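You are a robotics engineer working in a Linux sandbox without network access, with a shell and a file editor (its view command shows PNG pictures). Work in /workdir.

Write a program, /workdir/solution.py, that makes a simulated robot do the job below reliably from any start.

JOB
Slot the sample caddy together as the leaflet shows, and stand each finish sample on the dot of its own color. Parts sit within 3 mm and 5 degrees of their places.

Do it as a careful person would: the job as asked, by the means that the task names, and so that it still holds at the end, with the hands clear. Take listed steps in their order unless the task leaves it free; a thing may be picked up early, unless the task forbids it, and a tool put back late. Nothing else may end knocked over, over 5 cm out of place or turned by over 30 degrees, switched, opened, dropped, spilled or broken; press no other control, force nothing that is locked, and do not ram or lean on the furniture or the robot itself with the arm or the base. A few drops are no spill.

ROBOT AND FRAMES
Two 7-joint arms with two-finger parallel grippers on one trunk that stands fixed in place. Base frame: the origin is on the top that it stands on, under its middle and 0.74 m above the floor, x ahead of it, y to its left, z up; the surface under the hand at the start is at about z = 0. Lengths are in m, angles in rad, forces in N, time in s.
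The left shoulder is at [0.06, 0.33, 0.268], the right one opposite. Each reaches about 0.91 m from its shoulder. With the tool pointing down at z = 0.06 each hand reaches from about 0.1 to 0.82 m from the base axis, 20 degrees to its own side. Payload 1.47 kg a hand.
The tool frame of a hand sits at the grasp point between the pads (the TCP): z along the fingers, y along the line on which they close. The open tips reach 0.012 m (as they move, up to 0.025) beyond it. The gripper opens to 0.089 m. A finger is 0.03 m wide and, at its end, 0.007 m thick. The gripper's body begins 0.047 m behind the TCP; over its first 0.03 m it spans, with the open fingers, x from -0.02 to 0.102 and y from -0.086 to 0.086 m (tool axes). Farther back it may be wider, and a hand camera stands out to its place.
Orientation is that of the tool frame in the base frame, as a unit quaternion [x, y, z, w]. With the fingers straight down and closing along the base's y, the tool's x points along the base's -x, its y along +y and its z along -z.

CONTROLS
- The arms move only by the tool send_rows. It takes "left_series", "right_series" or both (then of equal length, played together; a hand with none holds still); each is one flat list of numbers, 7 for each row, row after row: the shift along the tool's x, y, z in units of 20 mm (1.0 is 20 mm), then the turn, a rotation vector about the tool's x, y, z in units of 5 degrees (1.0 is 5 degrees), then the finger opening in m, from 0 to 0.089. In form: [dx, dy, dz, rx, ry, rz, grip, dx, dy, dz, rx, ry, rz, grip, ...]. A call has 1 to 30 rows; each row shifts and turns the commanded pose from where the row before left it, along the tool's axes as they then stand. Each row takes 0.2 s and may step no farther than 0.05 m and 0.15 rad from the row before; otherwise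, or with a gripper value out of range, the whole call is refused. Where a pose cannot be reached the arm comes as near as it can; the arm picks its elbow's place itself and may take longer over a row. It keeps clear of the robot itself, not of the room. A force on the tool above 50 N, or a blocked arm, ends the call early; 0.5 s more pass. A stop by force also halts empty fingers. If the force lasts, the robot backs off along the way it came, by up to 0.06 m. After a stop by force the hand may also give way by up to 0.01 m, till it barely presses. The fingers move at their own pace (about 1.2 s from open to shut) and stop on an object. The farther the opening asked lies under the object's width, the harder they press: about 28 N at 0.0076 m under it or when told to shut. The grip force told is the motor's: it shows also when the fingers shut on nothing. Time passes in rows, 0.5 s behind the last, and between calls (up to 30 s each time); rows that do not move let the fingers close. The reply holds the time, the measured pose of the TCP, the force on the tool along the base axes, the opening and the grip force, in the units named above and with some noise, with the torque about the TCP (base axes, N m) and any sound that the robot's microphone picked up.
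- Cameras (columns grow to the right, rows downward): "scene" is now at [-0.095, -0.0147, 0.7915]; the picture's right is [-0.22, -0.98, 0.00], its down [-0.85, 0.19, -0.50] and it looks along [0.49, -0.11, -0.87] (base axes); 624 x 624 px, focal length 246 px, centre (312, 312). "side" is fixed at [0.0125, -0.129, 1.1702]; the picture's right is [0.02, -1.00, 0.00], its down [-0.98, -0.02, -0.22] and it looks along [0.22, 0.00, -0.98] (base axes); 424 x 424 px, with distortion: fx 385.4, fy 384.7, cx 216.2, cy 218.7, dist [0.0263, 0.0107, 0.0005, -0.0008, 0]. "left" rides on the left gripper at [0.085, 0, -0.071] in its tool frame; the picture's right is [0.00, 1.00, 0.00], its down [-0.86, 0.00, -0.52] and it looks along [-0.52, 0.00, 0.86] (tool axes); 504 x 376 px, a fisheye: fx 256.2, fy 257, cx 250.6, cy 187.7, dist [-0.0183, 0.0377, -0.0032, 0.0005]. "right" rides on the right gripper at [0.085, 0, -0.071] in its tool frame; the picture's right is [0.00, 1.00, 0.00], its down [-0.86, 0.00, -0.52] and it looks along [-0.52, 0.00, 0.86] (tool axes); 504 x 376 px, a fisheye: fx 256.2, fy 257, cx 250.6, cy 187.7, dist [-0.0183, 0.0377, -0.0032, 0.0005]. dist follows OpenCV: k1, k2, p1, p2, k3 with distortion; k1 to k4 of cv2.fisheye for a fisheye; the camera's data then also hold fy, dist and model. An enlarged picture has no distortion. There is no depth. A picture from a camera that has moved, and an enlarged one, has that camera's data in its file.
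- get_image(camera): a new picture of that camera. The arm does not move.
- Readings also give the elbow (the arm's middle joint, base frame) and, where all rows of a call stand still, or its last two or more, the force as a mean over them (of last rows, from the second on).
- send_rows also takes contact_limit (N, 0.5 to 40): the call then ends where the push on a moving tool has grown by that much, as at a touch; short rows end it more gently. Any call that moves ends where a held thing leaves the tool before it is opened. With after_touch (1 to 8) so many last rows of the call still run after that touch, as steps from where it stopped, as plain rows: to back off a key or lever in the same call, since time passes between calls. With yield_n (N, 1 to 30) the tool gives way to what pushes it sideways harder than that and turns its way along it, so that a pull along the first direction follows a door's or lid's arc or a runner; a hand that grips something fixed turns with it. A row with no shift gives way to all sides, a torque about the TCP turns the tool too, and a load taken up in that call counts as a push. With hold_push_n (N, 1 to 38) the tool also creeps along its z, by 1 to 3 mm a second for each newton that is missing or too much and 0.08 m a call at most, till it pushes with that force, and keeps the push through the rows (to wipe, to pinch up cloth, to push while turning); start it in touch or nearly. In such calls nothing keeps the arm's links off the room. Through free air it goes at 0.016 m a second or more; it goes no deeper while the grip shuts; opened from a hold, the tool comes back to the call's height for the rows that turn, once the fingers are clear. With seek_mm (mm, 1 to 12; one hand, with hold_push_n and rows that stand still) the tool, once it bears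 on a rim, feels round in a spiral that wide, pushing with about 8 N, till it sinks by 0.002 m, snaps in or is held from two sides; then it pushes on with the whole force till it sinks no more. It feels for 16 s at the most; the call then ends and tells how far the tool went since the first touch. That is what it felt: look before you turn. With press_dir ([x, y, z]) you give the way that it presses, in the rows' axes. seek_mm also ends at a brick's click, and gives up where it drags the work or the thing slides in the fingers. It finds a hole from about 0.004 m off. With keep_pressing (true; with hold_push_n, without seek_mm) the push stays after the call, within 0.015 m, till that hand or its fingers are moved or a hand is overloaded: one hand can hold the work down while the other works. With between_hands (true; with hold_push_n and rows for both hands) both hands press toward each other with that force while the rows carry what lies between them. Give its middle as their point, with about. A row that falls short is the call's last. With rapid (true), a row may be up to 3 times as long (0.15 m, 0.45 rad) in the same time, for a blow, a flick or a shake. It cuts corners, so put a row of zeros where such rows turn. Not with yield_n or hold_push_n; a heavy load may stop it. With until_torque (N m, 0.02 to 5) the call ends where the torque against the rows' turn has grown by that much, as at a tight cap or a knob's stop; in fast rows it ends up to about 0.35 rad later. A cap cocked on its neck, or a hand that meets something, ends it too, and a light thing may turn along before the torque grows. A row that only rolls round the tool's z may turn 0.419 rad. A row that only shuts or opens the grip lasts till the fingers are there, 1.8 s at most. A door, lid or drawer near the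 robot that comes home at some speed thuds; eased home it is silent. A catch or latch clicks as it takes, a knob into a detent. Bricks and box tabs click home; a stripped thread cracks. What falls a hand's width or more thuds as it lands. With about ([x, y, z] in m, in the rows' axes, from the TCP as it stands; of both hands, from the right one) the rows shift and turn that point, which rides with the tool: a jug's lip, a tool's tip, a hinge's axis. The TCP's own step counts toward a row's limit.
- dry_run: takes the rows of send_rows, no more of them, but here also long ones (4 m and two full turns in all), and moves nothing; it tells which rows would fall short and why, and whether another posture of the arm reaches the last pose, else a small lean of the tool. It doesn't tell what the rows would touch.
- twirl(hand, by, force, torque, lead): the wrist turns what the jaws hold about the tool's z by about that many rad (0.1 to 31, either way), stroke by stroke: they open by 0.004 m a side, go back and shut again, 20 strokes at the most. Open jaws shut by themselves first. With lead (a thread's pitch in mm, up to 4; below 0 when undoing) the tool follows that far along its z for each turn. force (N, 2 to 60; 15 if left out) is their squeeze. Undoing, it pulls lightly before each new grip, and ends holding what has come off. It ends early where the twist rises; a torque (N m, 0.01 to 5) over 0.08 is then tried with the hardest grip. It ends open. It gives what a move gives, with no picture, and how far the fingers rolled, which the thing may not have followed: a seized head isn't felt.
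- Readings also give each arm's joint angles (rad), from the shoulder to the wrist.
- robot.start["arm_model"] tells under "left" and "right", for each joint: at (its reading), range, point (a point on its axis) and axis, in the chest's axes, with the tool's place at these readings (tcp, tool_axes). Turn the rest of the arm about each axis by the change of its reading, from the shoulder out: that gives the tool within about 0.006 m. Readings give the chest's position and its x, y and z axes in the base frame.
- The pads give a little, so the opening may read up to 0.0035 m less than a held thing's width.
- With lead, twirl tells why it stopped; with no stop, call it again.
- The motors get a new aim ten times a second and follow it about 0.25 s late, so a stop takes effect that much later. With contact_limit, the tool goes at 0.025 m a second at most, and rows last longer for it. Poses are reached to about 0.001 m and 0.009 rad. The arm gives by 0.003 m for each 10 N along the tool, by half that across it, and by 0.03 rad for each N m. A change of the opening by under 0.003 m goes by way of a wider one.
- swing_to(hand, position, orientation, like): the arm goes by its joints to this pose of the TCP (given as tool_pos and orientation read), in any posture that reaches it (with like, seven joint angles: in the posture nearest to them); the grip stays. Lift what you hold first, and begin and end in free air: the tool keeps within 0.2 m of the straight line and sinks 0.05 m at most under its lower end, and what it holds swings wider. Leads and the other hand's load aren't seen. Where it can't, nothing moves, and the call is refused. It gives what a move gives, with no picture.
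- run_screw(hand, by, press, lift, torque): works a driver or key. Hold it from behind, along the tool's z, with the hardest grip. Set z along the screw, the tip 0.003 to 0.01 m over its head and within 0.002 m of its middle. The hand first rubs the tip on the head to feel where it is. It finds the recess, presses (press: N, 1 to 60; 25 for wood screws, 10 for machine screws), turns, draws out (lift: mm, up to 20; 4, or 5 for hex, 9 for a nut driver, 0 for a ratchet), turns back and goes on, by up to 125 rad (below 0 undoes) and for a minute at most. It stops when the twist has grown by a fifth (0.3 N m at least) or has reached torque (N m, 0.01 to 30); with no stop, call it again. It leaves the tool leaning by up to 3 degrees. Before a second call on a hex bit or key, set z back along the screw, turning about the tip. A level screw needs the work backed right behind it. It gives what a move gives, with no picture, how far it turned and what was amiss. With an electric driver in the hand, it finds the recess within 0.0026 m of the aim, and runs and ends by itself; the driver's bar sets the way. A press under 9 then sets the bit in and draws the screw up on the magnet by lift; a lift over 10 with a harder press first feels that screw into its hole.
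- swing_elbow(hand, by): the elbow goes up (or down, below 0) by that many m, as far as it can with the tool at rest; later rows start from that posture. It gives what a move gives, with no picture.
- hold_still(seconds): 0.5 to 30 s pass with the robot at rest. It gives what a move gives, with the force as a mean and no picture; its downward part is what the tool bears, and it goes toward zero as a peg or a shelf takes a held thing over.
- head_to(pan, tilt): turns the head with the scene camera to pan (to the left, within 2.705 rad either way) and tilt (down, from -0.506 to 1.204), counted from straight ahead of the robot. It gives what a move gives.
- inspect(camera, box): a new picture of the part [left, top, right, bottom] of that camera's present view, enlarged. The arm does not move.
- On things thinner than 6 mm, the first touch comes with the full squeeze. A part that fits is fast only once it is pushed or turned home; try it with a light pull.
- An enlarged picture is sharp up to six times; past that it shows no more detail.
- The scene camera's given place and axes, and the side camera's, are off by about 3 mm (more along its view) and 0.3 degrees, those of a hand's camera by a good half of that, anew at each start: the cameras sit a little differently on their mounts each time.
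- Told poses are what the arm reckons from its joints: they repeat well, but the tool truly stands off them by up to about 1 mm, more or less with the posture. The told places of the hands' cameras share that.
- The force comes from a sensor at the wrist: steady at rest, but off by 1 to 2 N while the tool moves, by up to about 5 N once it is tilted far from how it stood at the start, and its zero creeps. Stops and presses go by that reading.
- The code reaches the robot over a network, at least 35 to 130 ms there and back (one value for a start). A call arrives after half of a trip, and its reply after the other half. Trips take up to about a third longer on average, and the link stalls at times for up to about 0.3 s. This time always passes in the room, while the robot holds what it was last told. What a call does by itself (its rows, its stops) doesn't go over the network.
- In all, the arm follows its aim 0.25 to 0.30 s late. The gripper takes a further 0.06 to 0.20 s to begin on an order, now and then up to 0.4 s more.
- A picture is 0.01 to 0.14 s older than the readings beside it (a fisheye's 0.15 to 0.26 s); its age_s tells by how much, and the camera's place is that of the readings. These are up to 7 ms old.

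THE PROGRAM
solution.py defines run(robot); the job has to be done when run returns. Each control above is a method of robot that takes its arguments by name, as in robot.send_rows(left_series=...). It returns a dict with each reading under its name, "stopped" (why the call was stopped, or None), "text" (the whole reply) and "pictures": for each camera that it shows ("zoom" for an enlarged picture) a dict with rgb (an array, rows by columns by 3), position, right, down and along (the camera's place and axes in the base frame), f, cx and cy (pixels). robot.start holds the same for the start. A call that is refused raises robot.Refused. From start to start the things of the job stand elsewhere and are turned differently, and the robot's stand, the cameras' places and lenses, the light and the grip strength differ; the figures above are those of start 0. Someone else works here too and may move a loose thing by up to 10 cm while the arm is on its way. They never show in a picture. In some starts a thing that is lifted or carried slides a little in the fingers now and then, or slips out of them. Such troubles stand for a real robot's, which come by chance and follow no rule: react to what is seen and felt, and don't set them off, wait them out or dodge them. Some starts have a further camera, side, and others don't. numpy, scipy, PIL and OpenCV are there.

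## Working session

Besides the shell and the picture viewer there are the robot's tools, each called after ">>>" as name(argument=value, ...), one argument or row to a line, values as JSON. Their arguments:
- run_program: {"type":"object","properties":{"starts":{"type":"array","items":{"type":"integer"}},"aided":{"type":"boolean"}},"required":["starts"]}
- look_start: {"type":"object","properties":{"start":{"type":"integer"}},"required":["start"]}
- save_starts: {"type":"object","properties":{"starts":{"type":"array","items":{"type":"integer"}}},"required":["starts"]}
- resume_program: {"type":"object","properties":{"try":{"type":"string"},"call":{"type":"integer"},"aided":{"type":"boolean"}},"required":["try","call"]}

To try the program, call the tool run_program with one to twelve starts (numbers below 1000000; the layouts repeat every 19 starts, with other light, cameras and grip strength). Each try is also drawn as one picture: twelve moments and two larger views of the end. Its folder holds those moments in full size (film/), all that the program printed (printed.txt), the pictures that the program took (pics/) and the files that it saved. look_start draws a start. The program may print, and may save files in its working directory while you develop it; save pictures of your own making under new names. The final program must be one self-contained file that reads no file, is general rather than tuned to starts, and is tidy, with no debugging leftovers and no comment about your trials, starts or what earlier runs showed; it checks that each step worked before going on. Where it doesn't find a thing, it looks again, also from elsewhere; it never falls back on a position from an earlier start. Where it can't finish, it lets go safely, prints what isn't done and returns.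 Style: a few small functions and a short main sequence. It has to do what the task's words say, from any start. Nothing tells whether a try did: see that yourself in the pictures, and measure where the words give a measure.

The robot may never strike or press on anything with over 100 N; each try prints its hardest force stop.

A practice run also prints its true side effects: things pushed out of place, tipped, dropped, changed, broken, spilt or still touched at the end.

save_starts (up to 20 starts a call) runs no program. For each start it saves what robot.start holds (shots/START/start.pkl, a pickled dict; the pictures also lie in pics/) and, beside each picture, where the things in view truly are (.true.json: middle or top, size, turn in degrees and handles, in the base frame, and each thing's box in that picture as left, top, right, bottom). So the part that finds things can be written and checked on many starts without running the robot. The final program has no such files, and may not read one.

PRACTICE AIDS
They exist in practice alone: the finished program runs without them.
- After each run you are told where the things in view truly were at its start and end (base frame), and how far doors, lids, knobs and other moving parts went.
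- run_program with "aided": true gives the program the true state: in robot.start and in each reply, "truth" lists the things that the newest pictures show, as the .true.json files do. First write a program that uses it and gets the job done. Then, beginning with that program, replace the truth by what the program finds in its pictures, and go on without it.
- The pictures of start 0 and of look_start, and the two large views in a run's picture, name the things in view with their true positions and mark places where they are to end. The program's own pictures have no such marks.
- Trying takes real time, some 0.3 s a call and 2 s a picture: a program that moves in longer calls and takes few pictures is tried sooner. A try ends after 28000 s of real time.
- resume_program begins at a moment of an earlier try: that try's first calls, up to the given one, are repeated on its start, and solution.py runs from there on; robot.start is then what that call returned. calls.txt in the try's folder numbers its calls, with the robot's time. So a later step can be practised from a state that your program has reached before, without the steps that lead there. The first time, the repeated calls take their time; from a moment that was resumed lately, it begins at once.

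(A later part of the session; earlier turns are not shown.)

```bash
cd /workdir; wc -l src/*.py; cat src/p7_job.py
```

```text
  314 src/p1_geometry.py
  202 src/p2_vision.py
  260 src/p3_arm.py
  167 src/p4_bench.py
  255 src/p5_cell.py
  433 src/p6_work.py
  159 src/p7_job.py
 1790 total


# ---------------------------------------------------------------- the job

@dataclass
class Place:
    """Where a part belongs, in the base's frame; a sample's place has the color of its dot."""
    shape: Shape
    T: np.ndarray
    color: np.ndarray = None


def leaflet_places():
    """The places in the order of the leaflet's steps."""
    return ([Place(DIVIDER, pose(0, y * MM)) for y in SLOTS_Y]
            + [Place(LONG_SIDE, pose(x * MM, rz=np.pi / 2)) for x in SIDES_X] + [Place(HANDLE, pose(rz=np.pi / 2))]
            + [Place(CLIP, pose(x * MM, y * MM, 38 * MM)) for x in SIDES_X for y in (96, -96)]
            + [Place(SAMPLE, pose(x * MM, y * MM)) for x, y in DOTS])


def all_found(cell, places):
    return all(cell.count(place.shape) >= sum(other.shape is place.shape for other in places) for place in places)


def prepare(cell, places):
    """Find the room and the base, calibrate the cameras, read the dots' colors and find the parts."""
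    cell.find_room()
    base = cell.base
    close_up = cell.zoom(base.T)
    pictures = [picture for arm in cell.arms for picture in cell.calibrate(arm)]
    cell.find_racks(pictures)
    cell.survey(lambda: all_found(cell, places), pictures)
    cell.calibrate_scene(close_up)
    for place in places:
        if place.shape is SAMPLE:
            place.color = np.nanmedian([disc_color(*cell.view(picture, but=base), base.T @ place.T) for picture in pictures], 0)


def parts_for(cell, places):
    """The loose things that could fill the first place; samples are paired with the dots by their colors."""
    things = [thing for thing in cell.loose if thing.shape is places[0].shape]
    if places[0].shape is not SAMPLE:
        return things
    change = np.array([[thing.color - place.color for thing in things] for place in places])
    change -= 0.7 * change.mean(-1, keepdims=True)
    return [things[linear_sum_assignment((change ** 2).sum(-1))[1][0]]]


def free_spots(cell):
    """Seats on the mat in front of the robot, well apart, with room all round, and turned every way."""
    spots, best = cell.ground[15:-15:5, 15:-15:5].reshape(-1, 3), []
    spots = spots[spots[:, 0] > 0.1]
    around = cell.things() + cell.room(cell.arms[0]) + cell.room(cell.arms[1])
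    worth = Boxes(pose(*spots.T)[:, None] @ pose(z=0.02), np.zeros((1, 4))).gap(around, far=0.14)
    worth -= 0.1 * norm(spots - cell.base.T[:3, 3], axis=1)
    for _ in range(8):
        best.append(pose(*spots[worth.argmax()], rz=np.arange(8) * np.pi / 4))
        worth[norm(spots - spots[worth.argmax()], axis=1) < 0.15] = -1
    return inv(cell.base.T) @ np.vstack(best)


def can_stand_up(cell, thing, seat):
    """Whether a thing that lies on its side at the seat can be taken there so as to stand it up."""
    grip = HANDLING[thing.shape].grips[1][0]
    return any(best_way(cell, arm, thing, cell.base.T @ seat @ thing.shape.turns, grip).cost < 60 for arm in cell.arms)


def detours(cell, thing, seats):
    """Ways to carry a thing to a free spot first, turning it up if it has fallen, or to clear away one beside it."""
    spots = free_spots(cell)
    for tipped, attitude in enumerate(ATTITUDES.get(thing.shape, [])[:thing.tipped + 1]):
        way = plan(cell, thing, (spots @ attitude)[[tipped != 1 or can_stand_up(cell, thing, spot @ attitude) for spot in spots]])
        yield replace(way, cost=way.cost + 30 + 90 * tipped)
    for other in [other for other in cell.loose if other.shape in ATTITUDES and 0 < apart(other.T, thing.T) < 0.2]:
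        way = plan(cell, other, spots)
        cell.loose.remove(other)
        way.cost += plan(cell, thing, spots if thing.tipped else seats).cost + 30
        cell.loose.append(other)
        yield way


def next_way(cell, things, seats):
    """The way to carry one of the things to one of the seats or, where that is much harder, a detour.

    A thing that no grip serves for is to be looked for anew."""
    ways = []
    for thing in things:
        ways.append(Way(np.inf) if thing.tipped else plan(cell, thing, seats))
        if ways[-1].cost < 40:
            return ways[-1]
    way = min([*ways, *detours(cell, things[0], seats)], key=lambda way: way.cost)
    if np.isinf(way.cost):
        cell.forget(things[0])
        raise Failed(f"no grip serves for the {things[0].shape.name}")
    return way


def is_seated(cell, arm, thing):
    """Whether a thing is seen at the seat where it was just put, at first or second sight; else it is loose."""
    seat, is_board = inv(cell.base.T) @ thing.T, thing.shape in BOARDS
    near = pose(z=0.006 * is_board) @ grid(x=(0.006, 0.002), y=(0.006, 0.002), z=(0.006 * is_board, 0.002))
    spread = doubt(1.5, 1.5, 1.5, 1, 1, 1) if is_board else doubt(1.5, 1.5, 0, 0, 0, 1)
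    for again in (False, True):
        if again:
            arm.move(arm.aim @ pose(z=-0.03, rz=0.6))
        pictures, base = cell.look_twice(arm, thing.T)
        fit = track([cell.view(picture, but=thing) for picture in pictures], thing.shape, base @ seat, base @ seat @ near, spread)
        if fit.share > 0.5 and apart(fit.T, base @ seat) < 3.2 * MM:
            thing.T = cell.base.T @ seat
            return True
    thing.T = fit.T
    return False


def way_to_lost_board(cell, places, seats):
    """Find a fallen board of the kind for these places, and the way to take it; where there is none, push it aside."""
    thing = cell.find_lost_board(places[0].shape, [place.T for place in places])
    way = plan(cell, thing, seats)
    if np.isinf(way.cost):
        try:
            push_aside(cell, thing)
        finally:
            cell.forget(thing)
        raise Failed(f"the {thing.shape.name} lies where it cannot be taken")
    return way


def fill(cell, places):
    """Put the right part into the first of the places, trying again where something goes wrong."""
    place = places[0]
    alike = [other for other in places if other.shape is place.shape]
    seats, trouble = place.T @ place.shape.turns, f"the {place.shape.name} does not stay in its place"
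    for cell.setbacks in range(12):
        cell.loose = [thing for thing in cell.loose if not thing.is_lying_board]
        is_lost = place.shape in BOARDS and not all_found(cell, alike)
        cell.survey(lambda: is_lost or all_found(cell, places))
        try:
            way = way_to_lost_board(cell, alike, seats) if is_lost else next_way(cell, parts_for(cell, places), seats)
            way = carry(cell, way)
            if way.seats is seats and is_seated(cell, way.arm, way.thing):
                cell.forget(way.thing)
                return cell.caddy.append(way.thing)
        except Failed as failure:
            trouble = str(failure)
    raise Failed(trouble)


def run(robot):
    cell, places = Cell(robot), leaflet_places()
    try:
        retry(3, prepare, cell, places)
        while places:
            fill(cell, places)
            places.pop(0)
    except Failed as failure:
        print(f"Stopped: {failure}. Not placed: {', '.join(place.shape.name for place in places)}.")
    for arm in cell.arms:
        with suppress(Failed):
            cell.park(arm)
```

```bash
cd /workdir; cat src/p6_work.py
```

```text
# ---------------------------------------------------------------- planning a grip

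@dataclass
class Grip:
    """The tool's pose in a thing's frame, the thing's width between the pads, and the opening to take it with."""
    T: np.ndarray
    width: float
    opening: float
    cost: float = 0.0

    @property
    def release(self):
        return min(self.width + 7 * MM, self.opening)


def grips(width, opening, rows, frames=pose()[None]):
    """Grips, best first, from rows of the finger tips' x and z and the tool's lean in each frame (mm and degrees)."""
    tool = DOWN @ pose(z=-tip_reach(width * MM))
    return [Grip(frame @ pose(x * MM, 0, z * MM, ry=lean * DEG) @ tool, width * MM, opening * MM, 2 * rank ** 0.8)
            for rank, (x, z, lean) in enumerate(rows) for frame in frames]


def edge_grips(*places):
    """Grips across a board that lies flat or aslant, from rows of their distance along it, middle and width (mm)."""
    found = []
    for slant, (x, middle, width) in itertools.product(np.array([0, 15, -15, 30, -30]) * DEG, places):
        across, high = abs(pose(rz=slant)[:2, :2]) @ [width, 6]
        frames = pose(z=middle * MM, rx=slant + np.array([1, -1]) * np.pi / 2)
        found += grips(across, across + 10, [(end, 0.6 - high / 2, 0) for end in {x, -x}], frames)
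    return [replace(grip, cost=0.5 * rank) for rank, grip in enumerate(found)]


@dataclass
class Handling:
    """How high above its seat a kind of part can first touch and is past all rims, and its grips in each attitude.

    The first grip of a thing on its side is the one that serves best to stand it up."""
    entry: float
    inside: float
    grips: list


LEANS = (0, 15, -15, 30, -30, 45, -45)
CUBE_GRIPS = [(0, 14, lean) for lean in LEANS[:5]] + [(x, 14, lean) for x in (7, -7) for lean in LEANS]
FALLEN_CUBE_GRIPS = [(-4, 11.5, -35), (0, 15.5, 55), (15, 14, 0), (-15, 14, 0)] + CUBE_GRIPS
ROLLER_GRIPS = [(-8, 14.5, -35), (8, 17.5, 55)] + [(x, 14, lean) for x in (0, 25, -25) for lean in LEANS[:5]]
HANDLING = {
    DIVIDER: Handling(0.01, 0.005, [grips(6, 24, [(0, 20, 0), (0, 22, -15), (0, 22, 15), (-20, 20, 0)])]
                      + 2 * [edge_grips((28, 20, 60), (57, 25, 50))]),
    LONG_SIDE: Handling(0.05, 0.005, [grips(6, 24, [(-64, 22, 0), (-64, 33, -25), (-67, 32, -20), (-70, 32, -15),
                                                    (-72, 33, -10)])]
                        + 2 * [edge_grips((0, 25, 50), (64, 25, 50), (96, 25, 50))]),
    HANDLE: Handling(0.05, 0.005, [grips(6, 24, [(-25, 95, 0), (-10, 97, -15)])] + 2 * [edge_grips((96, 25, 50))]),
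    CLIP: Handling(0.012, 0.006, [grips(23, 33, CUBE_GRIPS),
                                  grips(23, 33, FALLEN_CUBE_GRIPS, inv(ATTITUDES[CLIP][1]) @ CLIP.turns),
                                  grips(23, 33, FALLEN_CUBE_GRIPS, [inv(ATTITUDES[CLIP][2])])]),
    SAMPLE: Handling(0.06, 0.02, [grips(45, 55, [(0, 63, lean) for lean in LEANS]),
                                  grips(45, 55, ROLLER_GRIPS, [inv(ATTITUDES[SAMPLE][1])])
                                  + grips(80, 89, [(0, 0, 0)], [pose(z=0.04) @ UPRIGHT])])}


@dataclass
class Way:
    """How an arm gets to a grip of a thing at T: from a posture at hovering height down a straight line."""
    cost: float
    thing: Thing = None
    arm: Arm = None
    grip: Grip = None
    T: np.ndarray = None
    posture: np.ndarray = None
    seats: np.ndarray = None

    @property
    def back(self):
        return upward(self.thing.shape, self.T, self.grip.T)

    def tool(self, height=0.0):
        """The tool's pose at that height above the grip, on this way to the thing as it was last measured."""
        return shifted(self.thing.T @ self.grip.T, height * self.back)


def upward(shape, poses, grip):
    """The way back from a grip, for each m of height: along the tool for a thing on the mat, else up along the pads."""
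    _, across, along = np.moveaxis((poses @ grip)[..., :3, :3], -1, 0)
    back = np.where(shape.boxes.at(poses).lowest()[..., None] < 3 * MM, along, [0, 0, 1] - across * across[..., 2:])
    return back / back[..., 2:]


def shifted(T, shift):
    return pose(*np.moveaxis(shift, -1, 0)) @ T


def ways_in(cell, arm, thing, poses, grip):
    """For a thing at each of the poses, the tool's way from hovering height to the grip, and the room left on it."""
    hand, tools = arm.hand_boxes(grip.opening), poses @ grip.T
    rise = np.maximum(HOVER - np.minimum(thing.shape.boxes.at(poses).lowest(), hand.at(tools).lowest()), 0.1)
    paths = shifted(tools[:, None], (upward(thing.shape, poses, grip.T) * rise[:, None])[:, None] * np.linspace([1], [0], 9))
    gaps = hand.at(paths.reshape(-1, 4, 4)).gap(cell.obstacles(arm, but=thing))
    return paths, gaps.reshape(len(paths), -1).min(1)


def best_way(cell, arm, thing, poses, grip):
    """The best of those ways, chosen more freely after setbacks; its cost is infinite where there is none."""
    _, across, along = (poses @ grip.T)[:, 2, :3].T
    poses = poses[(along < -0.5) & ((abs(across) < 0.3) | (thing.shape in BOARDS))]
    if not len(poses):
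        return Way(np.inf)
    paths, gaps = ways_in(cell, arm, thing, poses, grip)
    free, hand = np.flatnonzero(gaps > 0.5 * MM), arm.hand_boxes(grip.opening)
    if not len(free):
        return Way(np.inf)
    q, cost = arm.postures_for(paths[free], hand, cell.obstacles(arm, but=thing))
    aloof = hand.at(paths[free].reshape(-1, 4, 4)).gap(cell.room(arm) + arm.balls[arm.link < 1])
    cost += 0.01 / gaps[free] + np.interp(aloof.reshape(len(free), -1).min(1), [0.008, 0.02, 0.028], [80, 8, 0])
    cost += RANDOM.uniform(0, 4 * cell.setbacks, len(free))
    return Way(cost.min(), thing, arm, grip, poses[free[cost.argmin()]], q[cost.argmin()])


def way_to_seat(cell, arm, thing, seats, grip):
    return best_way(cell, arm, thing, cell.base.T @ seats, replace(grip, opening=grip.release))


def plan(cell, thing, seats):
    """The best way to take a thing so that it can be put at one of the seats (in the base's frame).

    A lying board only has to be taken: the other hand will put it in."""
    best = Way(np.inf)
    for grip in HANDLING[thing.shape].grips[thing.tipped]:
        for arm in cell.arms:
            way = best_way(cell, arm, thing, thing.T @ thing.shape.turns, grip)
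            if way.cost < best.cost and not thing.is_lying_board:
                way.cost += way_to_seat(cell, arm, thing, seats, grip).cost
            way.cost += grip.cost + (arm not in cell.out)
            best = min(best, way, key=lambda way: way.cost)
        if best.cost < grip.cost + 14:
            break
    return replace(best, seats=seats)


# ---------------------------------------------------------------- taking and placing

def measure(cell, pictures, thing, span):
    """Fit a thing that should lie within `span` of where it was last seen; else it is no longer known."""
    place, turn = pose(*thing.middle, rz=heading(thing.T)), 12 * DEG * (thing.shape is CLIP or thing.tipped)
    if thing.shape in BOARDS and not thing.tipped:
        near = grid(x=(4 * span, 2 * MM), y=(span, 2 * MM), rx=(8 * DEG, 2 * DEG), rz=(4 * DEG * (cell.setbacks > 0), 2 * DEG))
        spread = doubt(3, 3, 1.5, 1, 1, 1) if cell.setbacks else doubt(3, 3, 0.3, 1, 0.2, 1)
    else:
        near, spread = grid(x=(span, 2 * MM), y=(span, 2 * MM), rz=(turn, 6 * DEG)), rest_doubt(thing, 3, 5, slack=0.2)
    views = [cell.view(picture, but=thing) for picture in pictures]
    fit = track(views, thing.shape, thing.T, place @ near @ inv(place) @ thing.T, spread)
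    if fit.score < 0.6:
        cell.forget(thing)
        cell.scan(pictures[-1])
        raise Failed(f"the {thing.shape.name} is not where it was")
    thing.T = fit.T
    if thing.shape is CLIP and (seen := clip_attitude(*views[-1], thing))[:3, 2] @ thing.T[:3, 2] < 0.7:
        thing.T = seen
        raise Failed("the corner clip lies on another face")


def feel(arm, *targets):
    """Go gently through free air."""
    if arm.move(*targets, contact_limit=6) or apart(arm.tool, targets[-1]) > 3 * MM:
        raise Failed(f"the {arm.hand} hand is held up on its way")


def rise(arm, back):
    """Draw the hand back to hovering height, along `back`."""
    height = HOVER - arm.hand_boxes(arm.gap, arm.load).at(arm.aim).lowest()
    if height > 5 * MM:
        arm.move(shifted(arm.aim, back * height))


def holds(way):
    return abs(way.arm.gap - way.grip.width) < 3 * MM


def between_pads(T, nominal):
    """A held thing's pose T in the tool's frame, as far as flat pads let it differ from the nominal one."""
    return pose(*vector(T @ inv(nominal)) * [1, 0, 1, 0, 1, 0]) @ nominal


def to_one_side(cell, arm):
    """A tool pose beside the present one: toward the base, unless there is little room."""
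    sides = shifted(arm.aim, np.outer([0.1, -0.1], unit(arm.aim[:3, 1] * [1, 1, 0])))
    return sides[np.argmin(apart(sides, cell.base.T) - 20 * arm.hand_boxes(arm.gap).at(sides).gap(cell.room(arm), far=0.03))]


def take(cell, way):
    """Measure a thing from above, a board also from one side, then take it and lift it."""
    arm, thing = way.arm, way.thing
    thing.T = way.T
    cell.travel(arm, way.posture)
    hover = arm.aim
    arm.move(to_one_side(cell, arm) if thing.shape in BOARDS else hover, opening=way.grip.opening)
    pictures = [cell.look(arm)]
    measure(cell, pictures, thing, 0.01)
    cell.scan(pictures[0])
    if ways_in(cell, arm, thing, thing.T[None], way.grip)[1] < 0:
        raise Failed(f"something is in the way of the {thing.shape.name}")
    if arm.aim is not hover:
        arm.move(hover)
    try:
        feel(arm, way.tool(0.045))
        measure(cell, pictures + [cell.look(arm)], thing, 0.004)
        feel(arm, way.tool(0.04), way.tool())
        arm.move(opening=0)
        if not holds(way):
            arm.move(opening=way.grip.opening)
            raise Failed(f"the fingers did not close on the {thing.shape.name}")
    except Failed:
        arm.move(hover)
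        raise
    arm.load = Thing(thing.shape, between_pads(inv(arm.tool) @ thing.T, inv(way.grip.T)))
    cell.forget(thing)
    rise(arm, way.back)


def corners_apart(shape, A, B):
    return norm(apply(A, core(shape, 1)) - apply(B, core(shape, 1)), axis=1).max()


def measure_held(arm, pictures):
    """The held thing's pose in the tool's frame. The two pictures tell whether it has slid in the fingers."""
    shape, held, tool = arm.load.shape, arm.load.T, pictures[0].T @ inv(arm.camera @ arm.mount)
    views = [(picture, picture.screens) for picture in pictures]
    if shape in BOARDS:
        slides = pose(z=0.02) @ grid(x=(0.01, 0.002), z=(0.022, 0.002), ry=(18 * DEG, 1.5 * DEG)) @ pose(z=-0.02)
        fit = track(views, shape, tool @ held, tool @ slides @ held, doubt(1.5, 0.4, 1.5, 0.12, 1.5, 0.06))
    else:
        slides = pose(z=-0.008) @ grid(z=(0.008, 0.001))
        fit = track(views, shape, tool @ held, slides @ tool @ held, doubt(0, 0.4, 1.5, 0.12, 0, 0.06))
    if fit.share < 0.5 and shape in BOARDS:
        raise Failed(f"the {shape.name} is not seen well in the fingers")
    seen = between_pads(inv(tool) @ fit.T, held)
    if fit.share > 0.72 and corners_apart(shape, seen, held) > 3 * MM:
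        arm.load.T = seen
    return inv(tool) @ refine(views[:1], shape, tool @ arm.load.T, doubt(0.1, 0.4, 0.05, 0.12, 0.05, 0.06), 1.5 * MM).T


def line_up(cell, way, seat):
    """The tool pose that puts the held thing at the seat; the caddy is measured in the same picture as the thing."""
    arm, before = way.arm, cell.base.T
    pictures, base = cell.look_twice(arm, arm.tool @ arm.load.T)
    if not holds(way):
        raise Failed(f"the {arm.load.shape.name} has left the fingers")
    grip, goal = replace(way.grip, T=inv(measure_held(arm, pictures))), base @ seat
    if apart(goal, before @ seat) > 0.015:
        raise Failed("the caddy has been moved")
    if ways_in(cell, arm, arm.load, goal[None], grip)[1] < -2 * MM:
        raise Failed(f"the {arm.load.shape.name} is held too badly to be put in")
    return goal @ grip.T


def lower(way, home):
    """Lower the held thing to its seat; where it stays on a rim, feel round for the way in."""
    arm, shape, how = way.arm, way.thing.shape, HANDLING[way.thing.shape]

    def is_above(height):
        return arm.tool[2, 3] - home[2, 3] > height and holds(way)

    def sink():
        arm.move(pose(z=home[2, 3] - 0.006 - arm.aim[2, 3]) @ arm.aim, contact_limit=8)

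    arm.move(pose(z=how.entry + 0.002) @ home, pose(z=-0.006) @ home, contact_limit=8)
    if is_above(2.5 * MM):
        arm.press(15)
        sink()
    if is_above(how.inside):
        arm.press(1, seek_mm=3)
        sink()
    lag = (home - arm.tool)[:2, 3]
    if shape is SAMPLE and not is_above(how.inside) and norm(lag) > 0.8 * MM:
        arm.move(pose(z=0.005) @ arm.aim, pose(*lag, 0.005) @ arm.aim)
        sink()
    if is_above(how.inside) or not holds(way):
        raise Failed(f"the {shape.name} does not go in")


def let_go(cell, way):
    way.arm.move(opening=way.grip.release)
    way.arm.load, cell.last_let_go = None, way.arm.tool[:3, 3]
    cell.loose.append(way.thing)


def put(cell, taken):
    """Carry the held thing over one of its seats, line it up, push it home and let go.

    A thing that slips out above its seat is first looked for in that seat, like one that was put there."""
    arm, thing = taken.arm, taken.thing
    if not holds(taken):
        raise Failed(f"the {thing.shape.name} has left the fingers")
    way = way_to_seat(cell, arm, thing, taken.seats, taken.grip)
    if np.isinf(way.cost):
        raise Failed(f"the {thing.shape.name} cannot be brought to its place")
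    cell.travel(arm, way.posture)
    seat = inv(cell.base.T) @ way.T
    try:
        feel(arm, shifted(line_up(cell, way, seat), (HANDLING[thing.shape].entry + 0.006) * way.back))
        lower(way, line_up(cell, way, seat))
    except Failed:
        if holds(way):
            rise(arm, way.back)
            raise
        cell.rests = STANDING + FALLEN
    thing.T = cell.base.T @ seat
    let_go(cell, way)
    rise(arm, way.back)


def put_back(cell, way):
    """Set the held thing down where it was taken from or, with no way back, right below the hand."""
    arm = way.arm
    with suppress(Failed):
        cell.travel(arm, way.posture)
        feel(arm, way.tool(0.08), way.tool(0.003))
    if holds(way):
        arm.move(pose(z=-0.004 - arm.load.boxes.at(arm.aim).lowest()) @ arm.aim, contact_limit=6)
    let_go(cell, way)
    rise(arm, way.back)


def holding_postures(cell, arm):
    """A few postures that hold the arm's board upright in front of the robot, from the arm's own side."""
    places = pose(0.35, 0, 0.29) @ grid(x=(0.05, 0.05), y=(0.1, 0.1), z=(0.04, 0.04), rz=(np.pi, np.pi / 8))
    tools = places @ inv(arm.load.T)
    tools = tools[tools[:, 1, 2] * arm.points[0, 1] < -0.03]
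    q, cost = arm.postures_for(tools[:, None], arm.hand_boxes(arm.gap, arm.load), cell.room(arm) + floor(TRAVEL))
    cost += 30 * tools[:, 2, 3] + RANDOM.uniform(0, 3, len(cost))
    return [q[i] for i in np.argsort(cost)[:12] if np.isfinite(cost[i])]


def plan_hand_over(cell, held):
    """The best posture to hold a board out in, and the other hand's way to it."""
    giver, taker, shape = held.arm, cell.other(held.arm), held.thing.shape
    onward = [(grip, way_to_seat(cell, taker, held.thing, held.seats, grip).cost) for grip in HANDLING[shape].grips[0]]
    options = []
    for giver.holds_out in holding_postures(cell, giver):
        board = Thing(shape, giver.tool_at(giver.holds_out) @ giver.load.T)
        for grip, cost in onward:
            way = best_way(cell, taker, board, board.T @ shape.turns, grip)
            options.append((giver.holds_out, replace(way, cost=way.cost + cost, seats=held.seats)))
    giver.holds_out = None
    posture, way = min(options, key=lambda option: option[1].cost, default=(None, Way(np.inf)))
    if np.isinf(way.cost):
        raise Failed(f"the {shape.name} cannot be handed over")
    return posture, way


def hand_over(cell, held):
    """Let the other hand take a board by its faces that this one has picked up by its edges."""
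    giver = held.arm
    if not holds(held):
        raise Failed(f"the {held.thing.shape.name} has left the fingers")
    posture, way = plan_hand_over(cell, held)
    cell.travel(giver, posture)
    try:
        giver.holds_out = posture
        cell.loose.append(way.thing)
        take(cell, way)
    finally:
        giver.holds_out = None
        cell.forget(way.thing)
    giver.load = None
    giver.move(opening=held.grip.opening)
    giver.move(giver.aim @ pose(z=-0.06))
    return way


def carry(cell, way):
    """Take a thing and put it at one of its seats. If that fails, it is put back, or looked for if it has fallen.

    Returns the way of the hand that put it there."""
    take(cell, way)
    try:
        if way.thing.is_lying_board:
            way = retry(3, hand_over, cell, way)
        retry(4, put, cell, way)
        return way
    except Failed:
        if holds(way):
            put_back(cell, way)
        else:
            way.arm.load, cell.last_let_go = None, way.arm.tool[:3, 3]
            cell.loose.insert(0, way.thing)
            cell.rests = STANDING + FALLEN
        raise


def pushes(shape):
    """Places for the shut fingers just beside each edge of a lying board."""
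    box = shape.boxes[0]
    return grips(0, 0, [(0, -2.4, 0)], [box.T @ UPRIGHT @ pose(rz=k * np.pi / 2) @ pose(y=side * (reach + 0.011))
                                        for k, reach in enumerate(box.size[[2, 0, 2, 0]]) for side in (1, -1)])


def best_push(cell, thing, way):
    """The worth and the shift of the best push from the end of a way: the board is to pass freely, stay on its
    support, and end with room for the fingers."""
    arm, tool, around = way.arm, way.tool(), cell.obstacles(way.arm, but=thing)
    lengths = np.arange(0, 0.1, 0.01)
    direction = unit((thing.middle - (tool @ pose(z=tip_reach(0)))[:3, 3]) * [1, 1, 0])
    shifts = pose(*np.outer(direction, lengths))
    passage = np.minimum.accumulate((thing.boxes.at(pose(z=0.003)) + arm.hand_boxes(0).at(tool)).at(shifts).gap(around))
    support = Boxes(shifts[:, None] @ pose(*thing.middle), np.zeros((1, 4))).gap(around)
    room = np.max([ways_in(cell, arm, thing, shifts @ T, grip)[1] for grip in HANDLING[thing.shape].grips[1]
                   for T in thing.T @ thing.shape.turns if (T @ grip.T)[2, 2] < -0.5], 0)
    worth = (np.minimum(room[1:], room[:-1]).clip(max=MM)
             + (3 * np.minimum(passage - min(passage[0], 0), 0) - 0.2 * support - 0.01 * lengths)[1:])
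    return worth.max() - 0.05 * MM * way.cost, direction * (lengths[1:][worth.argmax()] + 0.004)


def push_aside(cell, thing):
    """Push a fallen board by one of its edges to where it can be taken."""
    ways = [best_way(cell, arm, Thing(thing.shape, T), T[None], grip)
            for T in thing.T @ thing.shape.turns for grip in pushes(thing.shape) for arm in cell.arms]
    options = [(*best_push(cell, thing, way), way) for way in ways if np.isfinite(way.cost)]
    if not options:
        raise Failed(f"the {thing.shape.name} lies out of reach")
    _, shift, way = max(options, key=lambda option: option[0])
    arm = way.arm
    cell.travel(arm, way.posture)
    arm.move(opening=0)
    try:
        feel(arm, way.tool(0.02), way.tool())
        arm.move(shifted(way.tool(), shift), contact_limit=6)
        arm.move(shifted(arm.aim, -0.003 * unit(shift)))
    finally:
        cell.last_let_go = thing.middle + shift
        rise(arm, way.back)
```

```bash
cd /workdir; cat src/p5_cell.py
```

```text
# ---------------------------------------------------------------- the work place and what is known of it

HOVER, TRAVEL = 0.17, 0.145
DOWN = pose(ry=np.pi)
STANDING = [(SAMPLE, pose()[None]), (CLIP, pose(rz=np.arange(0, 90, 15) * DEG))]
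PROPPED = pose(z=0.036, ry=-68 * DEG) @ pose(z=-0.04)
FALLEN = [(SAMPLE, np.vstack([pose(rz=np.arange(0, 180, 15) * DEG) @ ATTITUDES[SAMPLE][1],
                              pose(rz=np.arange(0, 360, 15) * DEG) @ PROPPED]))]


def floor(height):
    return boxes((-2000, 2000, -2000, 2000, -500, height / MM))


class Cell:
    """The two arms, the room around them, the caddy and the loose things on the bench."""

    def __init__(self, robot):
        self.robot = robot
        self.arms = [Arm(robot, hand) for hand in ("left", "right")]
        self.out = set(self.arms)
        self.walls, self.ground = boxes(), lattice(0, 0.5, -0.35, 0.35, 0.004)
        self.caddy, self.racks, self.loose = [], {}, []
        self.scene_mount, self.setbacks, self.rests = np.eye(4), 0, STANDING
        self.last_let_go = self.arms[0].tool[:3, 3]

    @property
    def base(self):
        return self.caddy[0]

    def things(self, but=None):
        return joined([thing.boxes for thing in self.caddy + self.loose if thing is not but] + list(self.racks.values()))

    def count(self, shape):
        return sum(thing.shape is shape for thing in self.loose)

    def forget(self, thing):
        self.loose = [other for other in self.loose if other is not thing]

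    def other(self, arm):
        return self.arms[arm is self.arms[0]]

    def room(self, arm, parked=True):
        """What the arm has to keep clear of, apart from the bench and the things on it."""
        other = self.other(arm)
        return self.walls + POST + other.boxes_at(other.waiting if parked else other.q, loaded=not parked)

    def obstacles(self, arm, but):
        return self.room(arm).grown(8 * MM) + floor(0) + self.things(but)

    def built(self):
        """The base and what is in it, as one shape."""
        solids = [solid.at(inv(self.base.T) @ thing.T) for thing in self.caddy for solid in thing.shape.solids]
        return Shape("caddy", solids, BASE.boxes, 3 * MM, marks=BASE.marks)

    # moving about

    def go(self, arm, q, height=TRAVEL):
        for posture in arm.route(q, self.room(arm, parked=False) + floor(TRAVEL), height):
            arm.swing(posture)

    def park(self, arm, **height):
        if arm in self.out:
            self.go(arm, arm.waiting, **height)
            self.out.remove(arm)

    def travel(self, arm, q):
        if self.other(arm).holds_out is None:
            self.park(self.other(arm))
        self.out.add(arm)
        try:
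            self.go(arm, q)
        except Failed:
            arm.dead_ends = np.vstack([arm.dead_ends, q])
            raise

    # looking

    def picture(self, data, mount=np.eye(4)):
        picture = Picture(data, mount)
        picture.screens = self.walls + POST + joined(arm.boxes_at(arm.q, loaded=False) for arm in self.arms)
        picture.mat = commonest_tone(picture, self.ground[::5, ::5], picture.screens + self.things())
        return picture

    def look(self, arm):
        arm.call("hold_still", seconds=0.5)
        return self.picture(self.robot.get_image(camera=arm.hand)["pictures"][arm.hand], arm.mount)

    def zoom(self, T):
        """An enlarged picture of the place T by the scene camera."""
        middle = np.clip(self.scene.project(T[:3, 3]), 60, self.scene.size - 60).astype(int)
        reply = self.robot.inspect(camera="scene", box=np.r_[middle - 60, middle + 60].tolist())
        return self.picture(reply["pictures"]["zoom"], self.scene_mount)

    def view(self, picture, but=None):
        return picture, picture.screens + self.things(but)

    def find_room(self):
        """Find the bench and its walls, take the arms out of the way, and look again for all of it and the base."""
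        self.caddy, self.racks, self.loose = [], {}, []
        for _ in range(2):
            self.walls = boxes()
            self.scene = self.picture(self.robot.get_image(camera="scene")["pictures"]["scene"])
            self.bench, self.ground, self.walls = find_bench(self.scene, self.scene.screens)
            for arm in self.arms:
                self.park(arm, height=min(0.24, arm.tool[2, 3] - 0.04))
        base = find_base(self.scene, self.scene.screens, self.bench, self.ground)
        if base.score < 0.4:
            raise Failed("the base is not in view")
        self.caddy = [Thing(BASE, base.T)]

    def look_round(self, arm, T):
        """Pictures of the place T from four sides."""
        above, pictures = T @ pose(z=0.24, rz=np.arange(8) * np.pi / 4) @ DOWN, []
        q, cost = arm.postures_for(above[:, None], arm.hand_boxes(arm.gap), self.room(arm))
        if np.isinf(cost.min()):
            raise Failed(f"the {arm.hand} hand cannot get to where it could look")
        for roll in np.linspace(-2.4, 2.4, 4) * np.sign(-arm.q[6] or 1):
            self.travel(arm, np.r_[q[cost.argmin(), :6], roll])
            pictures.append(self.look(arm))
        return pictures

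    def calibrate(self, arm):
        """Look at the base from all sides: that tells its pose and how the hand camera sits on its mount."""
        base, pictures = self.base, self.look_round(arm, self.base.T)
        views = [self.view(picture, but=base) for picture in pictures]
        near = base.T @ grid(x=(0.018, 0.003), y=(0.018, 0.003))
        seen = np.array([locate([view], BASE, near, 2 * MM, doubt(5, 5, 0, 0, 0, 1)).T for view in views])
        errors = seen[:, :3, 3].mean(0) - seen[:, :3, 3]
        rough = pose(*np.mean([error @ picture.T[:3, :3] for error, picture in zip(errors, pictures)], 0))
        for picture in pictures:
            picture.T = picture.T @ rough
        fit = refine(views, BASE, pose(*errors[0]) @ seen[0], doubt(5, 5, 0, 0, 0, 1), 3 * MM, doubt(2, 2, 2, 0.2, 0.2, 0.2))
        if fit.score < 0.75:
            raise Failed(f"the {arm.hand} hand camera does not see the base")
        base.T, arm.mount = fit.T, arm.mount @ rough @ fit.mount
        for picture in pictures:
            picture.T = picture.T @ fit.mount
        return pictures

    def calibrate_scene(self, picture):
        """From its picture of the base, whose pose is known, tell how the scene camera sits on its mount."""
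        fit = refine([self.view(picture, but=self.base)], BASE, self.base.T, doubt(), 12 * MM, doubt(3, 3, 4, 0.3, 0.3, 0.3))
        if fit.score < 0.5:
            raise Failed("the scene camera does not see the base")
        self.scene_mount = self.scene_mount @ fit.mount

    def caddy_view(self, picture):
        held = joined(arm.load.boxes.at(arm.tool) for arm in self.arms if arm.load)
        return picture, picture.screens + held + joined(thing.boxes for thing in self.loose)

    def follow_caddy(self, picture):
        """Fit the caddy in a picture and note where it has been pushed to. Returns the pose as that picture has it."""
        T, shape, view = self.base.T, self.built(), self.caddy_view(picture)
        near = T @ grid(x=(0.008, 0.002), y=(0.008, 0.002), rz=(3 * DEG, DEG))
        fit = track([view], shape, T, near, doubt(2, 2, 0.5, 0.2, 0.2, 1))
        if fit.share < 0.65:
            rests = pose(z=BASE_TOP, rz=heading(T) + np.arange(-30, 31, 3) * DEG)
            fits = search(*view, shape, rests, self.ground[norm(self.ground - T[:3, 3], axis=-1) < 0.12])
            fit = max([fit] + [other for other in fits if other.score > 0.65], key=lambda fit: fit.score)
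        if fit.score < 0.55:
            raise Failed("the caddy is not seen well")
        for thing in self.caddy:
            thing.T = pose(*fit.T[:2, 3], BASE_TOP, rz=heading(fit.T)) @ inv(T) @ thing.T
        return fit.T

    def look_twice(self, arm, T):
        """Pictures of the place T by a hand camera and the scene camera, made to agree on the caddy, and its pose."""
        picture, close_up = self.look(arm), self.zoom(T)
        base = self.follow_caddy(picture) if apart(pose(*T[:2, 3]), self.base.T) < 0.13 else self.base.T
        fit = refine([self.caddy_view(close_up)], self.built(), base, doubt(), 4 * MM, doubt(2, 2, 1, 0.05, 0.05, 0.1))
        if fit.share > 0.6:
            close_up.T = close_up.T @ fit.mount
        return [picture, close_up], base

    def find_racks(self, pictures):
        """Look for the racks that are not known yet; the boards in them become loose things."""
        for shape, boards in RACKS:
            if shape not in self.racks:
                rests = pose(rz=heading(self.bench) + np.arange(4) * np.pi / 2)
                fits = (fit for picture in pictures for fit in search(*self.view(picture), shape, rests, self.ground))
                if fit := next((fit for fit in fits if fit.share > 0.68 and fit.shown > 0.7), None):
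                    T = refine([self.view(picture) for picture in pictures], shape, fit.T, doubt(2, 2, 0, 0, 0, 1), 2 * MM).T
                    self.racks[shape] = shape.boxes[:1].at(T)
                    self.loose += [Thing(board.shape, T @ board.T) for board in boards]

    def find_lost_board(self, shape, seats):
        """Look for a board about where a hand last let go, and farther off after setbacks."""
        near = self.last_let_go * [1, 1, 0] + [*RANDOM.normal(0, 0.008 * self.setbacks, 2), 0.03]
        views = [self.view(picture) for picture in self.look_round(self.arms[int(near[1] < 0)], pose(*near))]
        fit = find_board(views, shape, near, [self.base.T @ seat for seat in seats], self.caddy + self.loose)
        if fit.score < 0.65:
            raise Failed(f"the {shape.name} has fallen and is not found")
        self.loose.insert(0, Thing(shape, fit.T))
        return self.loose[0]

    def discover(self, picture, shape, rests):
        """A sample or a wooden clip in the picture that is not known yet."""
        view = picture, picture.screens + self.things().grown(3 * MM)
        for fit in search(*view, shape, rests, self.ground[norm(self.ground - picture.eye, axis=-1) < 0.6]):
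            color = disc_color(*view, Thing(shape, fit.T).top)
            is_likely = color[0] - color[2] > (0.34 if shape is CLIP else -np.inf)
            if is_likely and fit.share > 0.7 and fit.shown > 0.7 and stands_out(*view, shape, fit.T):
                return Thing(shape, fit.T, [color])

    def scan(self, picture):
        """Bring the list of samples and clips up to date with a picture."""
        self.loose = [thing for thing in self.loose if not is_gone(*self.view(picture, but=thing), thing)]
        for thing in self.loose:
            thing.colors.append(disc_color(*self.view(picture, but=thing), thing.top))
        for shape, rests in self.rests:
            while self.count(shape) < 12 and (thing := self.discover(picture, shape, rests)):
                self.loose.append(thing)

    def in_sight(self, picture, screens, spots):
        """Which spots of the bench are near enough and wholly in view, with room for a thing on them."""
        seen = norm(spots - picture.eye, axis=1) < 0.55
        for offset in ((0, 0, 0.02), (0, 0, 0.08), (0.02, 0, 0), (-0.02, 0, 0), (0, 0.02, 0), (0, -0.02, 0)):
            seen[seen] = picture.sees(spots[seen] + offset, screens)
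        return seen

    def lookouts(self, spots):
        """Arms and postures to look from, first those whose camera sees the most of the spots."""
        options = []
        for arm in self.arms:
            q, screens = RANDOM.permutation(arm.pool[arm.pool_tools[:, 2, 3] < 0.42])[:250], self.room(arm) + self.things()
            for posture in q[arm.room_left(q, self.room(arm) + floor(TRAVEL), TRAVEL) > 0.04]:
                count = self.in_sight(arm.sight(posture), screens + arm.boxes_at(posture), spots).sum()
                options.append((count / (6 + norm(posture - arm.q) + 3 * (arm not in self.out)), arm, posture))
        return [option[1:] for option in sorted(options, key=lambda option: -option[0])]

    def look_at(self, spots):
        for arm, posture in self.lookouts(spots)[:6]:
            with suppress(Failed):
                self.travel(arm, posture)
                return self.look(arm)
        raise Failed("no arm gets to where it could look")

    def survey(self, done, pictures=()):
        """Look over the bench from one place after another until `done` is true."""
        spots = self.ground[7:-7:5, 7:-7:5].reshape(-1, 3)
        pictures, unseen = list(pictures), spots
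        for looks in range(30):
            if done():
                return
            if looks > 12:
                self.rests = STANDING + FALLEN
            picture = pictures.pop() if pictures else self.look_at(unseen)
            self.find_racks([picture])
            self.scan(picture)
            seen = self.in_sight(*self.view(picture), unseen)
            unseen = unseen[~seen] if pictures or 0 < seen.mean() < 1 else spots
        raise Failed("not all parts are found")
```

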